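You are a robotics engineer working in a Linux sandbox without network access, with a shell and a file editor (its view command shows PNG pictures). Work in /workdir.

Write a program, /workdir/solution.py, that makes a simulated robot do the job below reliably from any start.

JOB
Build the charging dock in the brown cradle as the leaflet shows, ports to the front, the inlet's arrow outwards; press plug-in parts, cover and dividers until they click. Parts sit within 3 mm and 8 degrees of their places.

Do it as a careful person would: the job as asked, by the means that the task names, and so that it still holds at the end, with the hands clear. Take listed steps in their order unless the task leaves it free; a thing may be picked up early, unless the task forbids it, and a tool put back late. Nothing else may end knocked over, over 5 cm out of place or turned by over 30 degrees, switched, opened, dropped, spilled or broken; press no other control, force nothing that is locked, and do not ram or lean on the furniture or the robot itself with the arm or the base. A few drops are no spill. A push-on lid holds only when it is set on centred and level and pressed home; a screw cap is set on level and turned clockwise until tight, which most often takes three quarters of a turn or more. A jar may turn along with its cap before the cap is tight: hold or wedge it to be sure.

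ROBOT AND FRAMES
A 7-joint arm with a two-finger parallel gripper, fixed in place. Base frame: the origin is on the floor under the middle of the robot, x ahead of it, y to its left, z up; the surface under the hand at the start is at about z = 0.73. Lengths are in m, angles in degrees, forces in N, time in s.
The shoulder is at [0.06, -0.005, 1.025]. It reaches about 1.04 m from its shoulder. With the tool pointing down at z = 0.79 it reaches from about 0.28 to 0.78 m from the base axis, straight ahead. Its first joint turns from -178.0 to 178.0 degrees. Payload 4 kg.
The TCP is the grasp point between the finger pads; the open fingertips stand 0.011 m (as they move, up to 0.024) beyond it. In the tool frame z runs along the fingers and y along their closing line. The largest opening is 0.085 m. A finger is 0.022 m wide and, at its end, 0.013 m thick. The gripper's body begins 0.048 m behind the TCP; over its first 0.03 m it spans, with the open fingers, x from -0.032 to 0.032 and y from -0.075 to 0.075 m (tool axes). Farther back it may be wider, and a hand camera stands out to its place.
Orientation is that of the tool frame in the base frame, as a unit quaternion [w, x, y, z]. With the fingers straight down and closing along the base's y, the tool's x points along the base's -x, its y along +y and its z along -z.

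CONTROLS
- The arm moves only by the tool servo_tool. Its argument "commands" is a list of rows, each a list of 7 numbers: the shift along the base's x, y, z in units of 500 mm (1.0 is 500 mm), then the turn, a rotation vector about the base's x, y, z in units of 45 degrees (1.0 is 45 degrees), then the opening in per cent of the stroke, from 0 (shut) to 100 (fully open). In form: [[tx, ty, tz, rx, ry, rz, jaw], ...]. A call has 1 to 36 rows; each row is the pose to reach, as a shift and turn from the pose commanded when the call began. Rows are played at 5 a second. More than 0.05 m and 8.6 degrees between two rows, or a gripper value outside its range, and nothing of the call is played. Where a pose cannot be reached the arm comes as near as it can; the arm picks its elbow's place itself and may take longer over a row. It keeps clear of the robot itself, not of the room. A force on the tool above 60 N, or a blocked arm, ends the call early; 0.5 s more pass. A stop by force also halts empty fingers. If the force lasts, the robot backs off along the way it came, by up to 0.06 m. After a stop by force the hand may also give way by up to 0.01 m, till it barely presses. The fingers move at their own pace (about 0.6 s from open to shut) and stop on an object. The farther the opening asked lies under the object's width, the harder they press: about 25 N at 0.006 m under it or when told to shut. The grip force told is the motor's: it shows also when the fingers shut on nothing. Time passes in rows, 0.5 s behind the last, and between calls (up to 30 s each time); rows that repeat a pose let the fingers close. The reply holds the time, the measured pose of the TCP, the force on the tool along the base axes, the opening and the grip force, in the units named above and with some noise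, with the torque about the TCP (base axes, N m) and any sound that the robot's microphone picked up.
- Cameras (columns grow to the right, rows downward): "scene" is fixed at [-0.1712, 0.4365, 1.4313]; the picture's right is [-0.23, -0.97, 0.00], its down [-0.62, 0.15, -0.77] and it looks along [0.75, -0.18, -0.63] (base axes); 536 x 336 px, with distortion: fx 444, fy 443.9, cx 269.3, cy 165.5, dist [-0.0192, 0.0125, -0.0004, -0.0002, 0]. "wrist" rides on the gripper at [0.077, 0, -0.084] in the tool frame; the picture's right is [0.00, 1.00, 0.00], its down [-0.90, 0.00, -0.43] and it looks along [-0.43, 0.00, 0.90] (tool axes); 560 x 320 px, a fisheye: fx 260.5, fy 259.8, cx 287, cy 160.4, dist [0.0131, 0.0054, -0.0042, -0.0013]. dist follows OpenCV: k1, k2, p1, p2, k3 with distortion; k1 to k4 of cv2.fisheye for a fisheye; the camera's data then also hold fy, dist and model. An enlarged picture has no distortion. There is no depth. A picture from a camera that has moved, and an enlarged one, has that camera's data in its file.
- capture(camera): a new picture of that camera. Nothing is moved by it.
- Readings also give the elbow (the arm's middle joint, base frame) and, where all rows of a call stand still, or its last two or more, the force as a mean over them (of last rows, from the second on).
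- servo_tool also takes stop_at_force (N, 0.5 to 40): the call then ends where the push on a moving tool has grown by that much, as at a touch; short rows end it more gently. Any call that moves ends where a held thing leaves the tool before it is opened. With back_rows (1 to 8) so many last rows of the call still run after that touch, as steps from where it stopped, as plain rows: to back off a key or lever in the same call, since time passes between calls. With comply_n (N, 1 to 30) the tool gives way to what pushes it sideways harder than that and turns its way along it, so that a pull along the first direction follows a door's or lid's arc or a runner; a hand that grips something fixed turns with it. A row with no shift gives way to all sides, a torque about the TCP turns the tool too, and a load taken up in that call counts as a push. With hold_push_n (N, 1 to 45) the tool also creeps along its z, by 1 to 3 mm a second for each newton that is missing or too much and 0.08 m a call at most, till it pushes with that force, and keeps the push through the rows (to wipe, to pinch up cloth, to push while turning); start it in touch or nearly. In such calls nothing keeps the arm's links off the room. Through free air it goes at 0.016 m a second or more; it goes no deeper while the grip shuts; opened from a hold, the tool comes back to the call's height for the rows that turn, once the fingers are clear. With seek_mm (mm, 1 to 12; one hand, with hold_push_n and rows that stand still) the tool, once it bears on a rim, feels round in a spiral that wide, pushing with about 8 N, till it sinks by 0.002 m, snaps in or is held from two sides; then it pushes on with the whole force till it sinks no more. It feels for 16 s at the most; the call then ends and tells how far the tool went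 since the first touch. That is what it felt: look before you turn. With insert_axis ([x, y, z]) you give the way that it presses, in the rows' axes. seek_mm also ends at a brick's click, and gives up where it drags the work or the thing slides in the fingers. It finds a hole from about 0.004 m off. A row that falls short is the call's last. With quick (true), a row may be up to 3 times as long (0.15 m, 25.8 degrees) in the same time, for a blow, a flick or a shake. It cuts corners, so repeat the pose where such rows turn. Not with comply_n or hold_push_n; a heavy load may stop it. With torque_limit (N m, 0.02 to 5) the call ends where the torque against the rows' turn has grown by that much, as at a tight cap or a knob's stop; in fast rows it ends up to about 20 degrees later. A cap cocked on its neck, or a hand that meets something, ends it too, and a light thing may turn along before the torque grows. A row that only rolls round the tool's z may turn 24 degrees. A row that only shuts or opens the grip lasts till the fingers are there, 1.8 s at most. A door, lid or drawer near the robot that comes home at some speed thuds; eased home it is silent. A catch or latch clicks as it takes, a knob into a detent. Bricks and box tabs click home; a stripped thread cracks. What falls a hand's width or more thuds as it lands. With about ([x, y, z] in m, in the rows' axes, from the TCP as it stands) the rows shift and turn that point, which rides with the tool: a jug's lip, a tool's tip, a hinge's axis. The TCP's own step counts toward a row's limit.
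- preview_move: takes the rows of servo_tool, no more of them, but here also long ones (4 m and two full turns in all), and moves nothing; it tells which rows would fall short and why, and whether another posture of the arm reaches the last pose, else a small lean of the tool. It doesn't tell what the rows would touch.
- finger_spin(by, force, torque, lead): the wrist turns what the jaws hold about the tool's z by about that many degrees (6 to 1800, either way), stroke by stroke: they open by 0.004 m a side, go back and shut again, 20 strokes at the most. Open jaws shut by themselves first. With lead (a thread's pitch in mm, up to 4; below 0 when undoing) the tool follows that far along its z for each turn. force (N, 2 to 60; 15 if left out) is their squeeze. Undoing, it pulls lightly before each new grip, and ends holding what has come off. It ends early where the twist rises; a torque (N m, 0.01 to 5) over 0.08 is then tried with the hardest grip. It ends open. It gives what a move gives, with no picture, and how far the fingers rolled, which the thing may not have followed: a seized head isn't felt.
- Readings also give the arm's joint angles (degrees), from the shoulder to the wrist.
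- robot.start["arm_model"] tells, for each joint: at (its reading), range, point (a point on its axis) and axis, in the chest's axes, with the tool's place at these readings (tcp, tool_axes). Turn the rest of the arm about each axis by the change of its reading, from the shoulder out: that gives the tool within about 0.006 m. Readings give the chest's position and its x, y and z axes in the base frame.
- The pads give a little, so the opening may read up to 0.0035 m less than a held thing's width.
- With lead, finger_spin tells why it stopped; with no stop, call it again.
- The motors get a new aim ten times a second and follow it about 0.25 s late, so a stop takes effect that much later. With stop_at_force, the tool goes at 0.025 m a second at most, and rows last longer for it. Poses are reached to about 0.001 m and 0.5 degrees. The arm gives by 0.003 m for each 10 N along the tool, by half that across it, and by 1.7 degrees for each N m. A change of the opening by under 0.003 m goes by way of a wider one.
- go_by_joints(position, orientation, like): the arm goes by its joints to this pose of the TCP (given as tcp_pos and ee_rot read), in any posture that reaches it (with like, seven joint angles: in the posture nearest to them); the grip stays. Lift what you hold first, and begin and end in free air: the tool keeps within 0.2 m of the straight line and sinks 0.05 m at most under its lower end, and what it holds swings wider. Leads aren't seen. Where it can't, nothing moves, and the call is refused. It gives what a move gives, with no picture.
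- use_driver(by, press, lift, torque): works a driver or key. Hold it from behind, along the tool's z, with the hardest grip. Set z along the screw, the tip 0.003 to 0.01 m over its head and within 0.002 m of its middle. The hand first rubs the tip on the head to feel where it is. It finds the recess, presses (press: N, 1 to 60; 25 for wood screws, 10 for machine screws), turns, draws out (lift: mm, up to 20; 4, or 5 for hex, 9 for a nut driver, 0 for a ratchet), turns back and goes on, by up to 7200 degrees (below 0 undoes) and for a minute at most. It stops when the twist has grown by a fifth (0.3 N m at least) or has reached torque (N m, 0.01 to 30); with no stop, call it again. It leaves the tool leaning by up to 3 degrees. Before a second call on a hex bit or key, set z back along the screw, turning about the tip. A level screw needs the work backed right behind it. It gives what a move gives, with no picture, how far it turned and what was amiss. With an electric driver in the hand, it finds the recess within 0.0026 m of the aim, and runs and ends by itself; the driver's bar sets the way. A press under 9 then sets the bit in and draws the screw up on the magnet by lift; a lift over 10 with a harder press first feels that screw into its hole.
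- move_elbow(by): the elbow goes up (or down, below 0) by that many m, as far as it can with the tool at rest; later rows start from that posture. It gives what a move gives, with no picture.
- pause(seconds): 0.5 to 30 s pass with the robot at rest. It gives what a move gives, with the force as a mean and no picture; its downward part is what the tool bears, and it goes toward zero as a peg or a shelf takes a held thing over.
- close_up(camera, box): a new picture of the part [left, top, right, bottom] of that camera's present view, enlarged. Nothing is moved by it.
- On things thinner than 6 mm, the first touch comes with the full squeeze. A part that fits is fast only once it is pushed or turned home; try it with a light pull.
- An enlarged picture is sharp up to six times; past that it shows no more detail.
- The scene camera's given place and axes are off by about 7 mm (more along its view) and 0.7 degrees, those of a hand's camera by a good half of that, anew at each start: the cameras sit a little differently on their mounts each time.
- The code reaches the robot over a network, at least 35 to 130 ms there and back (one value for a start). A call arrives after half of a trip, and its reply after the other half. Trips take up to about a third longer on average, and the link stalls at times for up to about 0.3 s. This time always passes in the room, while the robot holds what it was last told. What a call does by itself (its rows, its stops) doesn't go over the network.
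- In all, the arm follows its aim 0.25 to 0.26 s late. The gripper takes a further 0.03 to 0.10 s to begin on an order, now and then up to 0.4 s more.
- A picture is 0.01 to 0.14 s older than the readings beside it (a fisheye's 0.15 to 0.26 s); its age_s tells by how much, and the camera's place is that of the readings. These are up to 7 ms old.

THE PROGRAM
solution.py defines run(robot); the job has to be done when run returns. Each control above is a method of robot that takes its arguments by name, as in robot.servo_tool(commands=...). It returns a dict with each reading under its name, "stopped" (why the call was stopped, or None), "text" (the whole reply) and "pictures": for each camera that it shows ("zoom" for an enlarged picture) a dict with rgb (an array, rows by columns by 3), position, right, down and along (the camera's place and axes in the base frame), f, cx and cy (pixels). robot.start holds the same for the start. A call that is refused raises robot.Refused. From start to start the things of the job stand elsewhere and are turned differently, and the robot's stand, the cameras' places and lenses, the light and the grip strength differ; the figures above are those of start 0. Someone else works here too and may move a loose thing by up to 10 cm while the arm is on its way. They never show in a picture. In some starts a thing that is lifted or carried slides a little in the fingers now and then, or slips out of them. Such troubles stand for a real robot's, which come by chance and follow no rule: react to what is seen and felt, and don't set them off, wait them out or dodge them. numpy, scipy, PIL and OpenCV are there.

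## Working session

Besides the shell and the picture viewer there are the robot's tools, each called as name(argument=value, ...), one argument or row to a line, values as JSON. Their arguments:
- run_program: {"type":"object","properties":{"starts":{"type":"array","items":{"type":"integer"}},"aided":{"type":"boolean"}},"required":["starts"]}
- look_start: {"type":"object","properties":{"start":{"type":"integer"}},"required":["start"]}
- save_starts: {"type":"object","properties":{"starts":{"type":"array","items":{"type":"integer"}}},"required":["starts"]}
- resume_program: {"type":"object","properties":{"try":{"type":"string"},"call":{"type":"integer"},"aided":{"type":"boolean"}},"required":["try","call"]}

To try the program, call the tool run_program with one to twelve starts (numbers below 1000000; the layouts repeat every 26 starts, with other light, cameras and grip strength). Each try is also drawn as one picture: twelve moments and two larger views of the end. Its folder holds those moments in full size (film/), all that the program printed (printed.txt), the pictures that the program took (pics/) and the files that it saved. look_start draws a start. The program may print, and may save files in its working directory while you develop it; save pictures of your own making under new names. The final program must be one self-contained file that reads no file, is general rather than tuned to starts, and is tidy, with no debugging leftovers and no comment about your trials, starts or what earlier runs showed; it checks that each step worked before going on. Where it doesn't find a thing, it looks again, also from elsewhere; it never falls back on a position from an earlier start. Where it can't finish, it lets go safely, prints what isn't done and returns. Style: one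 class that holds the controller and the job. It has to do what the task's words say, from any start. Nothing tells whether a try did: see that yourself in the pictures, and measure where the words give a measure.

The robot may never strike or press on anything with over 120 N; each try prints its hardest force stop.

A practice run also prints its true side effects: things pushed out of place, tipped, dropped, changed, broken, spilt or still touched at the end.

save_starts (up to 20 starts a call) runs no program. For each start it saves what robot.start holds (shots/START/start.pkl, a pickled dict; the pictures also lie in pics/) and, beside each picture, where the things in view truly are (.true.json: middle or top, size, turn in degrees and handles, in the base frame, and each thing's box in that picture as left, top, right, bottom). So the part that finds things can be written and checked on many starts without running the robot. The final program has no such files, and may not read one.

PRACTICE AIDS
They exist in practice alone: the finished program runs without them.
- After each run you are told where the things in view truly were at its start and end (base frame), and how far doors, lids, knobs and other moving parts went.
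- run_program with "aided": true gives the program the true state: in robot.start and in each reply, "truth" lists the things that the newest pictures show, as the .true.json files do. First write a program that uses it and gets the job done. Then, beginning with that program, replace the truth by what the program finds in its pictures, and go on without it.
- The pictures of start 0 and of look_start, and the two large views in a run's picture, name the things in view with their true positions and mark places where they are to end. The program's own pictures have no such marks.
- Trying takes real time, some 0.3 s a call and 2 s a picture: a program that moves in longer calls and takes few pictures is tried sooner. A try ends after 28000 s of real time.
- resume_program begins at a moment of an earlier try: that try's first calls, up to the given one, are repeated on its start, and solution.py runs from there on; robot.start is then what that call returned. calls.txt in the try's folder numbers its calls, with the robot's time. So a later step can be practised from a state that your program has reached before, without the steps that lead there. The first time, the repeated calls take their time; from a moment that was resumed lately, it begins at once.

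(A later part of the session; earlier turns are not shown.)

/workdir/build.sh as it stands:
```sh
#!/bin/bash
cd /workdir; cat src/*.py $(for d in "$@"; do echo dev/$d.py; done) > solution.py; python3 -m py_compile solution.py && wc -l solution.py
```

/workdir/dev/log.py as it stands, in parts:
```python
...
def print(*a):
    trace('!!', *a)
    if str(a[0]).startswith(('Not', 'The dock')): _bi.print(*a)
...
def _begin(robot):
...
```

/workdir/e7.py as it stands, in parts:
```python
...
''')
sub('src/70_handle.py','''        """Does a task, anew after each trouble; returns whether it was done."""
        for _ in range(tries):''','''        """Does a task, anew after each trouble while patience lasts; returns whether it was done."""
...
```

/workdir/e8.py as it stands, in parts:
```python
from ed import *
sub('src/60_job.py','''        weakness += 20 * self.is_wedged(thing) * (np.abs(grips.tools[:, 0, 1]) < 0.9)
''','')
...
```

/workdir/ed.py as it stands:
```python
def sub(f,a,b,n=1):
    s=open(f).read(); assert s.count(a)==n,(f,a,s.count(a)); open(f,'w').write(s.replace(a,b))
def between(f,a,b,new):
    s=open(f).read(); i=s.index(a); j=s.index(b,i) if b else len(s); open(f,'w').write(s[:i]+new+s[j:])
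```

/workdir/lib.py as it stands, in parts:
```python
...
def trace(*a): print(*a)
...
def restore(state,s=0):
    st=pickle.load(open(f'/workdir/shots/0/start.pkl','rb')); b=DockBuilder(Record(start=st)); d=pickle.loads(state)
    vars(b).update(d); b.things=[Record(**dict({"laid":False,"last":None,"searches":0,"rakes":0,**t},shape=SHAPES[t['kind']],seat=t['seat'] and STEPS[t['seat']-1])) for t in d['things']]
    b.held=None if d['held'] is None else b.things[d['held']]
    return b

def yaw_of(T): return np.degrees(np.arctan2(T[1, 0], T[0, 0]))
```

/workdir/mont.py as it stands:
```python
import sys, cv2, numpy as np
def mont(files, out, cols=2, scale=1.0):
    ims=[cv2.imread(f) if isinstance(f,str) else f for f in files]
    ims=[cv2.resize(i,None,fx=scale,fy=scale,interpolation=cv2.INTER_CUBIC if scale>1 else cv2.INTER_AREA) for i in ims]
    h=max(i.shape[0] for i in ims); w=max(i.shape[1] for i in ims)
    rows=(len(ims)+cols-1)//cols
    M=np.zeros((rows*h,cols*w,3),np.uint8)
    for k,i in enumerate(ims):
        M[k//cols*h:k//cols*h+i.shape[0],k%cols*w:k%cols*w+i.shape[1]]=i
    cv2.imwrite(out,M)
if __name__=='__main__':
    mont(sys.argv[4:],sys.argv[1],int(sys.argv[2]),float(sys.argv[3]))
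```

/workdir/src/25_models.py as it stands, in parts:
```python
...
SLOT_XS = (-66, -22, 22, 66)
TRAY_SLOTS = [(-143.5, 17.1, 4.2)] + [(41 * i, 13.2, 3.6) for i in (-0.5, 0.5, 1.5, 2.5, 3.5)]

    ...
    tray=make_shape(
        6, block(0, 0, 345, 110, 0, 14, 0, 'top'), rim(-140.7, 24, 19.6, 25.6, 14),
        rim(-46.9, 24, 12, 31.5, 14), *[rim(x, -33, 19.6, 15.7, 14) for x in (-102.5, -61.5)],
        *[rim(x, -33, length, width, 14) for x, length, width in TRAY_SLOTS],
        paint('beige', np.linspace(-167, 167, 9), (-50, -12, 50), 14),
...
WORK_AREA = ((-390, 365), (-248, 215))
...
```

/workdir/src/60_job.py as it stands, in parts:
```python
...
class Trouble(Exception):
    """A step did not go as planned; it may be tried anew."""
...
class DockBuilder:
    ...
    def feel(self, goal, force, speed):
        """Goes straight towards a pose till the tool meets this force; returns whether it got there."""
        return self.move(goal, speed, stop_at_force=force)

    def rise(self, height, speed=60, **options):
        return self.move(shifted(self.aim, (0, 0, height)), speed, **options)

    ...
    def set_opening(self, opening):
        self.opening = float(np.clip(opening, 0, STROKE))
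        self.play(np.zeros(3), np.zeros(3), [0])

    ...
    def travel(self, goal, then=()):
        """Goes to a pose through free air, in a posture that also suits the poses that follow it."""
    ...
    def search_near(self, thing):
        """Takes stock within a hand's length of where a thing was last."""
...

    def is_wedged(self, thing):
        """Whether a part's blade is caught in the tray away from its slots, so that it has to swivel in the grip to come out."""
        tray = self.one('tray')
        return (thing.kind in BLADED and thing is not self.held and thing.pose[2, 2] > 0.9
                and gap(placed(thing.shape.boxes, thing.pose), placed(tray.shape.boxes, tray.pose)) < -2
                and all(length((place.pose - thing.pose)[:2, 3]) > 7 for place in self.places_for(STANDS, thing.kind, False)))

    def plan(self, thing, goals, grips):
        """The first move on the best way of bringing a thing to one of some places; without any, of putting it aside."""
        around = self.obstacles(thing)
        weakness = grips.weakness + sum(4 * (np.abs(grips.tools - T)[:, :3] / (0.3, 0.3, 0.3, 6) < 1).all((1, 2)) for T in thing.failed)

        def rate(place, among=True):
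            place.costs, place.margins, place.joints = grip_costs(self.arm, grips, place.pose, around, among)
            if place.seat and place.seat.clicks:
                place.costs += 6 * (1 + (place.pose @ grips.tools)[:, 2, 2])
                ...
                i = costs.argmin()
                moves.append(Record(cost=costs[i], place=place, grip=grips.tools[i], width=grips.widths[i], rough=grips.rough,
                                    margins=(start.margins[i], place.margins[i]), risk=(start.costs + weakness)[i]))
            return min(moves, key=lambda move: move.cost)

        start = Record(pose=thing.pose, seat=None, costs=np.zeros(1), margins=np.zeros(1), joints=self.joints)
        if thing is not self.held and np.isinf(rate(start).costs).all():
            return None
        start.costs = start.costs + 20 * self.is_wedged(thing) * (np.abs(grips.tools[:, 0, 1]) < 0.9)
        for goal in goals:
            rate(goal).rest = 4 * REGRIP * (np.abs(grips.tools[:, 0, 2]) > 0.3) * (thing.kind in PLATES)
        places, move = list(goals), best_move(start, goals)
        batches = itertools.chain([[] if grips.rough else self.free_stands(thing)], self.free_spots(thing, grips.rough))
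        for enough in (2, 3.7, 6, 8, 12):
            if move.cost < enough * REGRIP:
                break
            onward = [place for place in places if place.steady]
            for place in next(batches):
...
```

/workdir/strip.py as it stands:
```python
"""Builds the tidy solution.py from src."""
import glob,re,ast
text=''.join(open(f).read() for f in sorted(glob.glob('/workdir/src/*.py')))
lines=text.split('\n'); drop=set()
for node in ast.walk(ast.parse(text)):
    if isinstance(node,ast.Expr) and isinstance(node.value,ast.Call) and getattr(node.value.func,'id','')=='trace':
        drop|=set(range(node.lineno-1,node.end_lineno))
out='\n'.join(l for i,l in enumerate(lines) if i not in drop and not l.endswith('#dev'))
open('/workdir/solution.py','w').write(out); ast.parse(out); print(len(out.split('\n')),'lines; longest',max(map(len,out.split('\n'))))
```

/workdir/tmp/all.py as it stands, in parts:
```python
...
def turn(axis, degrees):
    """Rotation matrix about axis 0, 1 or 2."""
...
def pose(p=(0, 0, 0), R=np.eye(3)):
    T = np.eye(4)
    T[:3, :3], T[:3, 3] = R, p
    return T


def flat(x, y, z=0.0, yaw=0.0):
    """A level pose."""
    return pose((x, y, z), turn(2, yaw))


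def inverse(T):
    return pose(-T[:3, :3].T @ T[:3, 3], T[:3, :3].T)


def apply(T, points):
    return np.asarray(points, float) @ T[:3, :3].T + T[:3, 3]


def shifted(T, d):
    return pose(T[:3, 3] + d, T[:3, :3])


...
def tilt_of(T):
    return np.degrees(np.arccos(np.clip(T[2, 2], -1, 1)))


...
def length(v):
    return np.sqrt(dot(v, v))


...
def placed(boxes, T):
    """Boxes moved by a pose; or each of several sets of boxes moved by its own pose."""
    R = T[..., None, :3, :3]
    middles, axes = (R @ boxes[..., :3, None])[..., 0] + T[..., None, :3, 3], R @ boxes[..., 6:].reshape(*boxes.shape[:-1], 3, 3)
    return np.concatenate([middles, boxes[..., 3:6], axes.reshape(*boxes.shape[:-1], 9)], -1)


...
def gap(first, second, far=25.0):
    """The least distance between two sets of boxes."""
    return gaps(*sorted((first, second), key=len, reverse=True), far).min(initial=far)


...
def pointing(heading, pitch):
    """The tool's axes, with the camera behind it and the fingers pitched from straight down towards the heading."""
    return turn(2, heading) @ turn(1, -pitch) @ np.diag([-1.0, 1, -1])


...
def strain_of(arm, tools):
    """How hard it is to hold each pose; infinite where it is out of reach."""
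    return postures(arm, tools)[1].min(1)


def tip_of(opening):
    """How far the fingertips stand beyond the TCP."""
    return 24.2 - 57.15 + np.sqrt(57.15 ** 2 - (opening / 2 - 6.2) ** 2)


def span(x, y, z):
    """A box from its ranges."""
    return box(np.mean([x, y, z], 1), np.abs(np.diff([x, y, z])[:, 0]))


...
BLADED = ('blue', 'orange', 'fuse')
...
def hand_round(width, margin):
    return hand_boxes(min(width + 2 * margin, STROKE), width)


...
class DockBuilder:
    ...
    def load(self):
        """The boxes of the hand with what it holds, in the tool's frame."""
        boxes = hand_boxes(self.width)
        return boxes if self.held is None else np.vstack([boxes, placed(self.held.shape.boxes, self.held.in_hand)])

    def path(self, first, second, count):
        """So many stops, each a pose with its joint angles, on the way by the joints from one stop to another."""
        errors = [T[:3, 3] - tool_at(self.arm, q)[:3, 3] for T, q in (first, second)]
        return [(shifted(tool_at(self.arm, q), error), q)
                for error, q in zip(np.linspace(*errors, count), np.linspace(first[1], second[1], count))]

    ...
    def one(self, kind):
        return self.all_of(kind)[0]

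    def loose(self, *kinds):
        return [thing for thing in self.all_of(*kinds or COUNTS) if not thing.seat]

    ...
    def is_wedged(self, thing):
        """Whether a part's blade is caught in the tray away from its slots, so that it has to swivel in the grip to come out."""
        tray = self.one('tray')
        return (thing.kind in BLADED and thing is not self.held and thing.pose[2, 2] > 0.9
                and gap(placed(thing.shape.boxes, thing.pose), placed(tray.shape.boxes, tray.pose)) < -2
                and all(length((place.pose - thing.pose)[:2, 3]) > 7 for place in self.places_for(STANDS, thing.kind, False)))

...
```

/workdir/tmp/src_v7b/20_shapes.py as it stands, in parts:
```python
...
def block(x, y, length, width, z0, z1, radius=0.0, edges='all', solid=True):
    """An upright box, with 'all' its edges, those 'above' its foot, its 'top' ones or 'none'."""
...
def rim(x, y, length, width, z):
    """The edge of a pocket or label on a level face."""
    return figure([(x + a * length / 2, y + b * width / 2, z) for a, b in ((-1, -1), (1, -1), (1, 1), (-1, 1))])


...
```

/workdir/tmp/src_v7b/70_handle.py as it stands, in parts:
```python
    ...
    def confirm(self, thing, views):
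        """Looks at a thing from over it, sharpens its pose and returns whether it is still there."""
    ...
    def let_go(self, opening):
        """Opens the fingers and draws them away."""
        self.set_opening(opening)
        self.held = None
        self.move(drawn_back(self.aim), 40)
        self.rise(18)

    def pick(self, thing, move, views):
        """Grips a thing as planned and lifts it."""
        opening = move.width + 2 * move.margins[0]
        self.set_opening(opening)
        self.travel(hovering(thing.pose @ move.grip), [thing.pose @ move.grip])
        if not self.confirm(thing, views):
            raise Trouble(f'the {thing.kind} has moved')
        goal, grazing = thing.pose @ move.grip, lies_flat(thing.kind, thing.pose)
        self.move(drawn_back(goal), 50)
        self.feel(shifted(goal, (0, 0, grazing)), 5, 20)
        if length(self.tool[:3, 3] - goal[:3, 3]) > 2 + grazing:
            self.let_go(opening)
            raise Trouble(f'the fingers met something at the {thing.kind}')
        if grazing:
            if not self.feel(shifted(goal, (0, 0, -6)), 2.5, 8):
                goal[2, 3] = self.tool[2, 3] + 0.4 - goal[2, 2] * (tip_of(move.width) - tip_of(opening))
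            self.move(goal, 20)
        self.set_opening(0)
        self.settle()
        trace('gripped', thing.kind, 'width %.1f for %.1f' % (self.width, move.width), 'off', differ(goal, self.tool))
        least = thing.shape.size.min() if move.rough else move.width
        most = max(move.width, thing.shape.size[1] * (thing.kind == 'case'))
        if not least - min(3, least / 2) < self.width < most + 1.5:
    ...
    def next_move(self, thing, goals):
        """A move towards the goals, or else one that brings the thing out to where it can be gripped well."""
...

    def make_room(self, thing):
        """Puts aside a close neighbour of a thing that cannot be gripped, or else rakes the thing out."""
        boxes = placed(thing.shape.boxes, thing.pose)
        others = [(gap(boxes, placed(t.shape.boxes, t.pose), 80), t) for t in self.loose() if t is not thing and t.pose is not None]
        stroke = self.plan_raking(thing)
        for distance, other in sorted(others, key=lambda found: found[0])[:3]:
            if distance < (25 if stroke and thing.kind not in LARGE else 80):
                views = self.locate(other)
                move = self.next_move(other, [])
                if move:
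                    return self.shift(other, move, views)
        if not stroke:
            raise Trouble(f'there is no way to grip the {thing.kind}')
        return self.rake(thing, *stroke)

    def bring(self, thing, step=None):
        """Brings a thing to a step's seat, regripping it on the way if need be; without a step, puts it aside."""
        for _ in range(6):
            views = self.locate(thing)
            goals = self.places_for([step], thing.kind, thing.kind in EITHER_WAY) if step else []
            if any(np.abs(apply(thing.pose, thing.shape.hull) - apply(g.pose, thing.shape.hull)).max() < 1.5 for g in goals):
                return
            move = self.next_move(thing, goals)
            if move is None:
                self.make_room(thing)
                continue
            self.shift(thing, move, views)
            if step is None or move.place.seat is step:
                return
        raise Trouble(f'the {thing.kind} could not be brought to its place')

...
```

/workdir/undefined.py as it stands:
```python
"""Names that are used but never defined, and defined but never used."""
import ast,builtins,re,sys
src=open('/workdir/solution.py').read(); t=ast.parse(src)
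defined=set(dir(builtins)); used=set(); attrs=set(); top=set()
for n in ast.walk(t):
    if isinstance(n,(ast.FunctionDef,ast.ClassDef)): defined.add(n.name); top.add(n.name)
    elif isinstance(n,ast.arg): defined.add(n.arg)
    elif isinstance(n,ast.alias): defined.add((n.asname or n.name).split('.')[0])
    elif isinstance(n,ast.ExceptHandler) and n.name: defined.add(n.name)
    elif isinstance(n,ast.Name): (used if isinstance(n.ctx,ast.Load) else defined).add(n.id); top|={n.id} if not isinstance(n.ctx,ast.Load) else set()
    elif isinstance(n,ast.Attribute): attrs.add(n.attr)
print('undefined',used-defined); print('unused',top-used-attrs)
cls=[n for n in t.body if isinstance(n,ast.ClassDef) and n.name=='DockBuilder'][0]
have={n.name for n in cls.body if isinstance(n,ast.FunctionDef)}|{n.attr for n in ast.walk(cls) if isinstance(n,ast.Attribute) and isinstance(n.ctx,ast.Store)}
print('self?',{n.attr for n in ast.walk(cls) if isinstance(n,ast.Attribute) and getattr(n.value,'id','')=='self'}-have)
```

```bash
cd /workdir && cat > t80.py <<'EOF'
from lib import *
for run in sorted(glob.glob('runs/0[23]*_start*')):
    if not os.path.exists(run+'/log.pkl'): continue
    try: d=pickle.load(open(run+'/log.pkl','rb'))
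    except Exception as e: continue
    seen=set()
    for n,s in d['states'].items():
        try: b=restore(s)
        except Exception as e: continue
        tray=b.one('tray')
        for t in b.loose(*BLADED):
            if t.pose is None: continue
            L=inverse(tray.pose)@t.pose
            if b.is_wedged(t):
                k=(t.kind,*L[:3,3].round(0))
                if k not in seen: print(run,n,t.kind,L[:3,3].round(1),'yaw %.0f tilt %.0f'%(yaw_of(L),tilt_of(L)))
                seen.add(k)
EOF
python3 t80.py
```

```text
runs/024_start1 40 blue [-139.8   29.4   10. ] yaw 178 tilt 15
runs/024_start1 91 blue [-140.1   29.9   10. ] yaw 178 tilt 15
runs/030_start23 77 fuse [-47.2  31.9   8.8] yaw 67 tilt 1
runs/030_start28 40 blue [-60.6 -25.    8. ] yaw 179 tilt 4
runs/030_start28 195 blue [-60.3 -24.8   8. ] yaw 180 tilt 5
runs/030_start28 565 blue [-62.1 -18.4   8.4] yaw 177 tilt 1
runs/030_start28 617 blue [-61.6 -15.7   8.4] yaw 176 tilt 1
runs/030_start28 665 blue [-62.6 -36.6   8.1] yaw -174 tilt 5
runs/030_start28 878 blue [-57.3 -12.8   8. ] yaw 174 tilt 5
runs/030_start28 919 blue [-57.3 -12.5   8. ] yaw 174 tilt 5
runs/030_start53 76 blue [-139.8   29.2   10.3] yaw 178 tilt 15
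runs/031_start54 40 blue [-60.5 -25.5   8.1] yaw -180 tilt 3
runs/031_start54 121 blue [-60.5 -25.6   8.1] yaw -180 tilt 3
runs/031_start54 447 blue [129.8 -22.9   7.1] yaw -179 tilt 5
runs/031_start54 491 blue [-61.7 -21.4   7.2] yaw -180 tilt 5
runs/031_start54 491 orange [ 14.7 -27.6   0.1] yaw 145 tilt 1
runs/031_start54 533 blue [-61.7 -20.    7.2] yaw 180 tilt 5
runs/031_start54 533 orange [ 14.6 -26.8   0.1] yaw 144 tilt 1
runs/031_start54 584 blue [-61.1 -26.7   9.7] yaw -178 tilt 4
runs/031_start54 648 blue [-56.5   3.6   9.6] yaw 170 tilt 4
runs/031_start54 648 orange [ 17.6 -12.   -0.1] yaw 132 tilt 1
runs/031_start54 701 blue [-49.3  22.3   9.6] yaw 160 tilt 4
runs/031_start54 701 orange [21.1 -5.4 -0. ] yaw 123 tilt 1
runs/031_start79 40 blue [-139.6   29.5   10.3] yaw 177 tilt 15
runs/031_start79 96 blue [-139.4   29.3   10.3] yaw 177 tilt 15
```

```bash
cd /workdir && cp -r src tmp/src_v8 && cat > e1.py <<'EOF'
from ed import *
sub('src/25_models.py', "TRAY_SLOTS = [", "POCKETS = np.array([(-140.7, 24, 19.6, 25.6), (-46.9, 24, 12, 31.5), (-102.5, -33, 19.6, 15.7), (-61.5, -33, 19.6, 15.7)])\nTRAY_SLOTS = [")
sub('src/25_models.py', """block(0, 0, 345, 110, 0, 14, 0, 'top'), rim(-140.7, 24, 19.6, 25.6, 14),
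        rim(-46.9, 24, 12, 31.5, 14), *[rim(x, -33, 19.6, 15.7, 14) for x in (-102.5, -61.5)],
""", """block(0, 0, 345, 110, 0, 14, 0, 'top'), *[rim(*pocket, 14) for pocket in POCKETS],
""")
between('src/60_job.py', "    def is_wedged(self, thing):", "    def plan(self, thing, goals, grips):", '''    def is_wedged(self, thing):
        """Whether a part stands on the tray with its blade caught in the wall of a pocket."""
        T = inverse(self.one('tray').pose) @ thing.pose
        inside = (POCKETS[:, 2:] / 2 - np.abs(T[:2, 3] - POCKETS[:, :2])).min(1).max()
        return thing.kind in BLADED and tilt_of(T) < 12 and abs(T[2, 3] - 8) < 2.5 and abs(inside) < 3.5

''')
sub('src/60_job.py', "        start.costs = start.costs + 20 * self.is_wedged(thing) * (np.abs(grips.tools[:, 0, 1]) < 0.9)\n", "")
sub('src/70_handle.py', "    def make_room(self, thing):", '''    def prise(self, thing):
        """Topples a wedged part by pinching it against the tray's edge, since a pull would lift the tray along."""
        tray = self.one('tray')
        x, y, _ = apply(inverse(tray.pose) @ thing.pose, thing.shape.hull).T
        side, edge = np.sign(y.mean()), tray.shape.size[1] / 2
        width, R = edge - (side * y).min(), turn(0, -9 * side) @ pointing(0, 0)
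        tcp = (x.mean(), side * (edge - width / 2), tray.shape.size[2] - 1.5) - tip_of(width + 6) * R[:, 2]
        goal = min((tray.pose @ pose(tcp, R @ turn(2, roll)) for roll in (0, 180)), key=lambda T: strain_of(self.arm, T)[0])
        for other in self.loose():
            if other is not thing and other.pose is not None:
                if gap(placed(hand_round(round(width), 6), goal), placed(other.shape.boxes, other.pose)) < 0:
                    self.bring(other)
        trace('prise', thing.kind, 'width %.1f' % width)
        self.set_opening(width + 12)
        self.travel(shifted(goal, (0, 0, 60)), [goal])
        self.move(shifted(goal, (0, 0, 25)))
        if self.feel(goal, 5, 20):
            for squeeze in (1.5, 5.5, 8.5, 12):
                self.set_opening(width - squeeze)
                self.settle()
                trace('squeezed', squeeze, 'w %.1f' % self.width)
                if self.width < width - 4.5:
                    break
        self.set_opening(width + 10)
        self.rise(40)
        thing.pose, thing.last = None, thing.pose

    def make_room(self, thing):''')
sub('src/70_handle.py', """                return
            move = self.next_move(thing, goals)
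""", """                return
            if self.is_wedged(thing):
                self.prise(thing)
                continue
            move = self.next_move(thing, goals)
""")
sub('src/70_handle.py', """        if not self.confirm(thing, views):
            raise""", """        if not self.confirm(thing, views):
            thing.searches = 1
            raise""")
sub('src/70_handle.py', """            self.let_go(opening)
            raise Trouble(f'the fingers met something at the {thing.kind}')""", """            self.let_go(opening)
            thing.last = thing.pose
            self.search_near(thing)
            raise Trouble(f'the fingers met something at the {thing.kind}')""")
EOF
python3 e1.py && grep -n "def make_shape" -A28 src/20_shapes.py && python3 t80.py && cat > dev/wedge2.py <<'EOF'


def run(robot):
    b = _begin(robot); x = robot.start['tcp_pos'][0]; which = 0 if x > 0.49 else 1 if x > 0.44 else 2
    tray = flat(452.75, 339.25, 730, -45); b.bench = tray @ flat(110, 125); Ti = inverse(tray)
    b.unseen = placed(span(*WORK_AREA, (0, 50)), b.bench)
    def look(label):
        r = _WRAP.capture(camera='scene'); out = []
        for name, at in (('blue', (-61, -25, 20)), ('insul', (-94, 24, 20)), ('teal', (0, 24, 35))):
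            xs = [t for t in r['truth'] if t['name'].startswith(name)]
            t = min(xs, key=lambda t: length(apply(Ti, np.multiply(t['centre'], 1000)) - at))
            out.append('%s %s y%d t%d' % (name, apply(Ti, np.multiply(t['centre'], 1000)).round(), t['yaw'], t['tilt']))
        _bi.print(which, label, *out, 'F', b.reply['ft_force'], 'w %.1f' % b.width, bool(b.reply['stopped']), _re.findall('heard: (.*)', b.reply['text']))
    settle = b.settle
    b.settle = lambda: (settle(), look('%.1f' % b.opening))
    off = [(0.5, 0.5, 0), (0, 0, 0), (-0.7, -0.7, 0.5)][which]
    b.one('tray').pose = tray @ flat(*off)
    t = b.one('blue'); t.pose = b.one('tray').pose @ pose((-60.5, -25.5, 8.1), turn(2, 180) @ turn(0, 3))
    _bi.print(b.is_wedged(t))
    b.prise(t); look('left')
EOF
./build.sh log wedge2
```

```text
53:def make_shape(spacing, *pieces, skin=None):
54-    """Boxes, spots, and points about every spacing mm along the edges; skin is the colour of the first piece."""
55-    rows = []
56-    for number, part in enumerate(pieces):
57-        for a, b, first, second, radius in part.edges:
58-            steps = length(b - a) / spacing
59-            count = max(1, int(round(min(steps, 4 * np.sqrt(steps)))))
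60-            rows += [[*(a + (b - a) * (i + 1) / (count + 1)), *unit(b - a), *first, *second, radius, number]
61-                     for i in range(count)]
62-    rows, boxes = np.array(rows), np.vstack([p.boxes for p in pieces])
63-    spots, normals, colours, weights = map(np.array, zip(*itertools.chain(*(p.spots for p in pieces))))
64-    hull = corners(boxes).reshape(-1, 3)
65-    low, high = hull.min(0), hull.max(0)
66-    return Record(points=rows[:, :3], along=rows[:, 3:6], faces=rows[:, 6:12].reshape(-1, 2, 3), radius=rows[:, 12],
67-                  spots=spots.astype(float), normals=normals.astype(float), colours=colours, weights=weights,
68-                  boxes=boxes, hull=hull, middle=(low + high) / 2, size=high - low, skin=skin,
69-                  body=np.nonzero(rows[:, 13] == 0)[0])
runs/030_start28 40 blue [-60.6 -25.    8. ] yaw 179 tilt 4
runs/030_start28 195 blue [-60.3 -24.8   8. ] yaw 180 tilt 5
runs/031_start54 40 blue [-60.5 -25.5   8.1] yaw -180 tilt 3
runs/031_start54 121 blue [-60.5 -25.6   8.1] yaw -180 tilt 3
runs/031_start54 584 blue [-61.1 -26.7   9.7] yaw -178 tilt 4
2298 solution.py
```

run_program(
  starts=[2,28,54],
  aided=true,
)

```text
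start 2: the program ran to its end; ended at 24 s after 20 calls; force stops 0; side effects: none; picture: runs/034_start2/film.png
truly, at the start (base frame, m): dock case middle [0.45, 0.528, 0.738], turned -49.0 degrees; main board middle [0.842, 0.175, 0.739], turned 39.0 degrees; mains inlet middle [0.334, 0.519, 0.743], turned -179.0 degrees; insulating wall middle [0.403, 0.423, 0.751], turned -45.0 degrees; small fan middle [0.274, 0.452, 0.745], turned -102.0 degrees; fuse carrier middle [0.599, 0.397, 0.751], turned 45.0 degrees; heat sink middle [0.279, 0.507, 0.743], turned 167.0 degrees; heat sink middle [0.467, 0.208, 0.743], turned -91.0 degrees; blue port module middle [0.392, 0.364, 0.751], turned 135.0 degrees; orange port module middle [0.388, 0.265, 0.743], turned 110.0 degrees; blue port module middle [0.601, 0.179, 0.738], turned 62.0 degrees; blue port module middle [0.582, 0.372, 0.745], turned 167.0 degrees; orange port module middle [0.542, 0.129, 0.743], turned -165.0 degrees; dock cover middle [0.684, 0.081, 0.748], turned 107.0 degrees; teal divider middle [0.47, 0.356, 0.765], turned -45.0 degrees; teal divider middle [0.503, 0.323, 0.765], turned -45.0 degrees
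truly, at the end (base frame, m): dock case middle [0.45, 0.528, 0.738], turned -49.0 degrees; main board middle [0.842, 0.175, 0.739], turned 39.0 degrees; mains inlet middle [0.334, 0.519, 0.743], turned -179.0 degrees; insulating wall middle [0.406, 0.426, 0.751], turned -46.0 degrees; small fan middle [0.274, 0.452, 0.745], turned -102.0 degrees; fuse carrier middle [0.599, 0.397, 0.751], turned 45.0 degrees; heat sink middle [0.279, 0.507, 0.743], turned 167.0 degrees; heat sink middle [0.467, 0.208, 0.743], turned -91.0 degrees; blue port module middle [0.381, 0.359, 0.752], turned 138.0 degrees; orange port module middle [0.388, 0.265, 0.743], turned 110.0 degrees; blue port module middle [0.601, 0.179, 0.738], turned 62.0 degrees; blue port module middle [0.582, 0.372, 0.745], turned 167.0 degrees; orange port module middle [0.542, 0.129, 0.743], turned -165.0 degrees; dock cover middle [0.684, 0.081, 0.748], turned 107.0 degrees; teal divider middle [0.472, 0.36, 0.765], turned -45.0 degrees; teal divider middle [0.505, 0.326, 0.765], turned -45.0 degrees
True
0 38.1 blue [-60. -24.  21.] y135 t3 insul [-94.  24.  21.] y-45 t0 teal [-1. 24. 35.] y-45 t0 F [-1.4, -0.6, -0.7] w 38.9 False []
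0 34.1 blue [-61. -25.  22.] y136 t7 insul [-95.  23.  24.] y-44 t3 teal [-1. 24. 37.] y-44 t2 F [-1.9, -1.3, 3.9] w 38.4 False []
0 31.1 blue [-64. -36.  28.] y146 t124 insul [-95.  26.  21.] y-45 t0 teal [-0. 26. 35.] y-45 t0 F [-1.9, -2.1, 3.6] w 35.9 False []
0 27.6 blue [-65. -36.  22.] y138 t90 insul [-94.  28.  21.] y-46 t0 teal [-1. 28. 35.] y-45 t0 F [-2.8, -3.1, 2.1] w 27.8 False []
0 left blue [-65. -37.  22.] y138 t90 insul [-94.  28.  21.] y-46 t0 teal [-1. 28. 35.] y-45 t0 F [-0.6, -1.0, -0.3] w 49.9 False []

start 28: the program ran to its end; ended at 20 s after 16 calls; force stops 0; side effects: none; picture: runs/034_start28/film.png
truly, at the start (base frame, m): dock case middle [0.45, 0.528, 0.738], turned -49.0 degrees; main board middle [0.842, 0.175, 0.739], turned 39.0 degrees; mains inlet middle [0.334, 0.519, 0.743], turned -179.0 degrees; insulating wall middle [0.403, 0.423, 0.751], turned -45.0 degrees; small fan middle [0.274, 0.452, 0.745], turned -102.0 degrees; fuse carrier middle [0.599, 0.397, 0.751], turned 45.0 degrees; heat sink middle [0.279, 0.507, 0.743], turned 167.0 degrees; heat sink middle [0.467, 0.208, 0.743], turned -91.0 degrees; blue port module middle [0.392, 0.364, 0.751], turned 135.0 degrees; orange port module middle [0.388, 0.265, 0.743], turned 110.0 degrees; blue port module middle [0.601, 0.179, 0.738], turned 62.0 degrees; blue port module middle [0.582, 0.372, 0.745], turned 167.0 degrees; orange port module middle [0.542, 0.129, 0.743], turned -165.0 degrees; dock cover middle [0.684, 0.081, 0.748], turned 107.0 degrees; teal divider middle [0.47, 0.356, 0.765], turned -45.0 degrees; teal divider middle [0.503, 0.323, 0.765], turned -45.0 degrees
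truly, at the end (base frame, m): dock case middle [0.45, 0.528, 0.738], turned -49.0 degrees; main board middle [0.842, 0.175, 0.739], turned 39.0 degrees; mains inlet middle [0.334, 0.519, 0.743], turned -179.0 degrees; insulating wall middle [0.403, 0.424, 0.751], turned -46.0 degrees; small fan middle [0.274, 0.452, 0.745], turned -102.0 degrees; fuse carrier middle [0.599, 0.397, 0.751], turned 45.0 degrees; heat sink middle [0.279, 0.507, 0.743], turned 167.0 degrees; heat sink middle [0.467, 0.208, 0.743], turned -91.0 degrees; blue port module middle [0.382, 0.355, 0.757], turned 134.0 degrees; orange port module middle [0.388, 0.265, 0.743], turned 110.0 degrees; blue port module middle [0.582, 0.372, 0.745], turned 167.0 degrees; orange port module middle [0.542, 0.129, 0.743], turned -165.0 degrees; dock cover middle [0.684, 0.081, 0.748], turned 107.0 degrees; teal divider middle [0.47, 0.357, 0.765], turned -46.0 degrees; teal divider middle [0.504, 0.325, 0.765], turned -45.0 degrees; teal divider middle [0.536, 0.291, 0.765], turned -46.0 degrees
True
1 38.1 blue [-62. -25.  21.] y135 t3 insul [-95.  23.  22.] y-45 t0 teal [-0. 23. 35.] y-45 t1 F [-1.3, 0.4, 0.4] w 39.2 False []
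1 34.1 blue [-61. -25.  22.] y135 t7 insul [-94.  24.  24.] y-45 t2 teal [-0. 23. 37.] y-45 t2 F [0.6, 0.3, 0.4] w 38.4 False []
1 31.1 blue [-61. -39.  27.] y134 t180 insul [-95.  25.  21.] y-46 t0 teal [-0. 25. 35.] y-46 t0 F [-3.1, -1.8, 1.7] w 31.4 False []
1 left blue [-61. -39.  27.] y134 t180 insul [-95.  25.  21.] y-46 t0 teal [-0. 25. 35.] y-46 t0 F [-0.8, 0.1, 0.9] w 49.5 False []

start 54: the program ran to its end; ended at 23 s after 19 calls; force stops 2, the hardest at 60 N; side effects: none; picture: runs/034_start54/film.png
truly, at the start (base frame, m): dock case middle [0.45, 0.528, 0.738], turned -49.0 degrees; main board middle [0.842, 0.175, 0.739], turned 39.0 degrees; mains inlet middle [0.334, 0.519, 0.743], turned -179.0 degrees; insulating wall middle [0.403, 0.423, 0.751], turned -45.0 degrees; small fan middle [0.274, 0.452, 0.745], turned -102.0 degrees; fuse carrier middle [0.599, 0.397, 0.751], turned 45.0 degrees; heat sink middle [0.279, 0.507, 0.743], turned 167.0 degrees; heat sink middle [0.467, 0.208, 0.743], turned -91.0 degrees; blue port module middle [0.392, 0.364, 0.751], turned 135.0 degrees; orange port module middle [0.388, 0.265, 0.743], turned 110.0 degrees; blue port module middle [0.601, 0.179, 0.738], turned 62.0 degrees; blue port module middle [0.582, 0.372, 0.745], turned 167.0 degrees; orange port module middle [0.542, 0.129, 0.743], turned -165.0 degrees; dock cover middle [0.684, 0.081, 0.748], turned 107.0 degrees; teal divider middle [0.47, 0.356, 0.765], turned -45.0 degrees; teal divider middle [0.503, 0.323, 0.765], turned -45.0 degrees
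truly, at the end (base frame, m): dock case middle [0.45, 0.528, 0.738], turned -49.0 degrees; main board middle [0.842, 0.175, 0.739], turned 39.0 degrees; mains inlet middle [0.334, 0.519, 0.743], turned -179.0 degrees; insulating wall middle [0.396, 0.419, 0.751], turned -44.0 degrees; small fan middle [0.274, 0.452, 0.745], turned -102.0 degrees; fuse carrier middle [0.599, 0.397, 0.751], turned 45.0 degrees; heat sink middle [0.279, 0.507, 0.743], turned 167.0 degrees; heat sink middle [0.467, 0.208, 0.743], turned -91.0 degrees; blue port module middle [0.392, 0.37, 0.752], turned 133.0 degrees; orange port module middle [0.388, 0.265, 0.743], turned 110.0 degrees; blue port module middle [0.601, 0.179, 0.738], turned 62.0 degrees; blue port module middle [0.582, 0.372, 0.745], turned 167.0 degrees; orange port module middle [0.542, 0.129, 0.743], turned -165.0 degrees; dock cover middle [0.684, 0.081, 0.748], turned 107.0 degrees; teal divider middle [0.464, 0.353, 0.765], turned -45.0 degrees; teal divider middle [0.497, 0.321, 0.765], turned -44.0 degrees
True
2 38.1 blue [-62. -28.  19.] y136 t6 insul [-95.  19.  22.] y-44 t1 teal [-1. 21. 35.] y-44 t0 F [-2.7, -3.4, 11.4] w 43.8 False []
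2 34.1 blue [-62. -33.  19.] y137 t0 insul [-95.  15.  21.] y-43 t0 teal [-2. 18. 35.] y-43 t0 F [0.4, 1.0, 2.8] w 37.9 False []
2 31.1 blue [-63. -33.  19.] y137 t4 insul [-96.  14.  21.] y-44 t0 teal [-2. 16. 35.] y-43 t0 F [-0.6, -1.6, 1.0] w 35.3 False []
2 27.6 blue [-63. -24.  22.] y136 t88 insul [-97.  16.  21.] y-44 t0 teal [-2. 18. 35.] y-45 t0 F [-0.2, 1.2, 0.5] w 31.7 True []
2 left blue [-65. -21.  22.] y133 t90 insul [-97.  16.  21.] y-44 t0 teal [-2. 18. 35.] y-45 t0 F [-0.5, -0.6, 0.5] w 50.2 False []
```

```bash
cd /workdir && cat runs/034_start54/trace.txt | cut -c1-200; grep -n -E "^#|stopp|ft_force|width|tcp_pos" runs/034_start54/texts.txt | cut -c1-220 | sed -n 10,90p
```

```text
   0 prise blue width 39.6
   8   #5 servo at False F 2 w 41.4 the force on the tool passed its limit at 60 N (the readings are from  
  10 squeezed 1.5 w 43.8
  13 squeezed 5.5 w 37.9
  17 squeezed 8.5 w 35.3
  19   #15 pause at False F 1 w 31.7 the force on the tool passed its limit at 60 N (the readings are from  
  20 squeezed 12 w 31.7
29:tcp_pos: [0.3805, 0.3548, 0.7896]
31:ft_force: [-0.2, 0.0, -0.1]
33:width: 0.0513
40:#4 servo_tool {'commands': (8, [0.0, 0.0, -25.0, -0.0, -0.0, 0.0, 51.6]), 'stop_at_force': 5} 
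42:tcp_pos: [0.3819, 0.3545, 0.7636]
44:ft_force: [0.2, -0.5, -0.9]
46:width: 0.0513
53:#5 servo_tool {'commands': (1, [0.0, 0.0, 0.0, 0.0, 0.0, 0.0, 38.1])} 
55:tcp_pos: [0.3855, 0.3587, 0.7763]
57:ft_force: [-1.2, -1.0, 0.7]
60:width: 0.0414
68:stopped in row 1: the force on the tool passed its limit at 60 N (the readings are from after the stop); the commanded pose is now the measured one
69:#6 pause {'seconds': 0.5} 
71:tcp_pos: [0.385, 0.3581, 0.7749]
73:ft_force: [-2.7, -3.4, 11.4]
76:width: 0.0438
83:#7 capture {'camera': 'scene'} 
85:#8 servo_tool {'commands': (1, [0.0, 0.0, 0.0, 0.0, 0.0, 0.0, 34.1])} 
87:tcp_pos: [0.386, 0.3589, 0.7753]
89:ft_force: [1.8, 1.7, 0.9]
92:width: 0.0379
100:#9 pause {'seconds': 0.5} 
102:tcp_pos: [0.3861, 0.3585, 0.7758]
104:ft_force: [0.4, 1.0, 2.8]
107:width: 0.0379
114:#10 capture {'camera': 'scene'} 
116:#11 servo_tool {'commands': (1, [0.0, 0.0, 0.0, 0.0, 0.0, 0.0, 31.1])} 
118:tcp_pos: [0.3854, 0.359, 0.7754]
120:ft_force: [0.7, -0.2, 2.1]
123:width: 0.0354
131:#12 pause {'seconds': 0.5} 
133:tcp_pos: [0.3853, 0.3578, 0.7748]
135:ft_force: [-0.6, -1.6, 1.0]
138:width: 0.0353
145:#13 capture {'camera': 'scene'} 
147:#14 servo_tool {'commands': (1, [0.0, 0.0, 0.0, 0.0, 0.0, 0.0, 27.6])} 
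149:tcp_pos: [0.3851, 0.3583, 0.7751]
151:ft_force: [1.5, 0.9, 1.7]
154:width: 0.032
162:#15 pause {'seconds': 0.5} 
164:tcp_pos: [0.3854, 0.3596, 0.7773]
166:ft_force: [-0.2, 1.2, 0.5]
169:width: 0.0317
176:stopped: the force on the tool passed its limit at 60 N (the readings are from after the stop); the commanded pose is now the measured one
177:#16 capture {'camera': 'scene'} 
179:#17 servo_tool {'commands': (1, [0.0, 0.0, 0.0, 0.0, 0.0, 0.0, 49.6])} 
181:tcp_pos: [0.3852, 0.3589, 0.7763]
183:ft_force: [0.0, 0.4, -0.4]
186:width: 0.0502
194:#18 servo_tool {'commands': (5, [0.0, 0.0, 40.0, 0.0, 0.0, 0.0, 49.6])} 
196:tcp_pos: [0.3851, 0.358, 0.816]
198:ft_force: [-0.5, -0.6, 0.5]
200:width: 0.0502
208:#19 capture {'camera': 'scene'} 
```

```bash
cd /workdir && python3 strip.py && python3 undefined.py; cp solution.py tmp/tidy_v8.py; ./build.sh log; rm -rf runs/02[0-3]_*/pics 2>/dev/null; df -h /workdir | tail -1
```

```text
2152 lines; longest 160
undefined set()
unused {'run', '__init__', '_'}
self? set()
2278 solution.py
/dev/vda        252G  4.7G   77G   6% /
```

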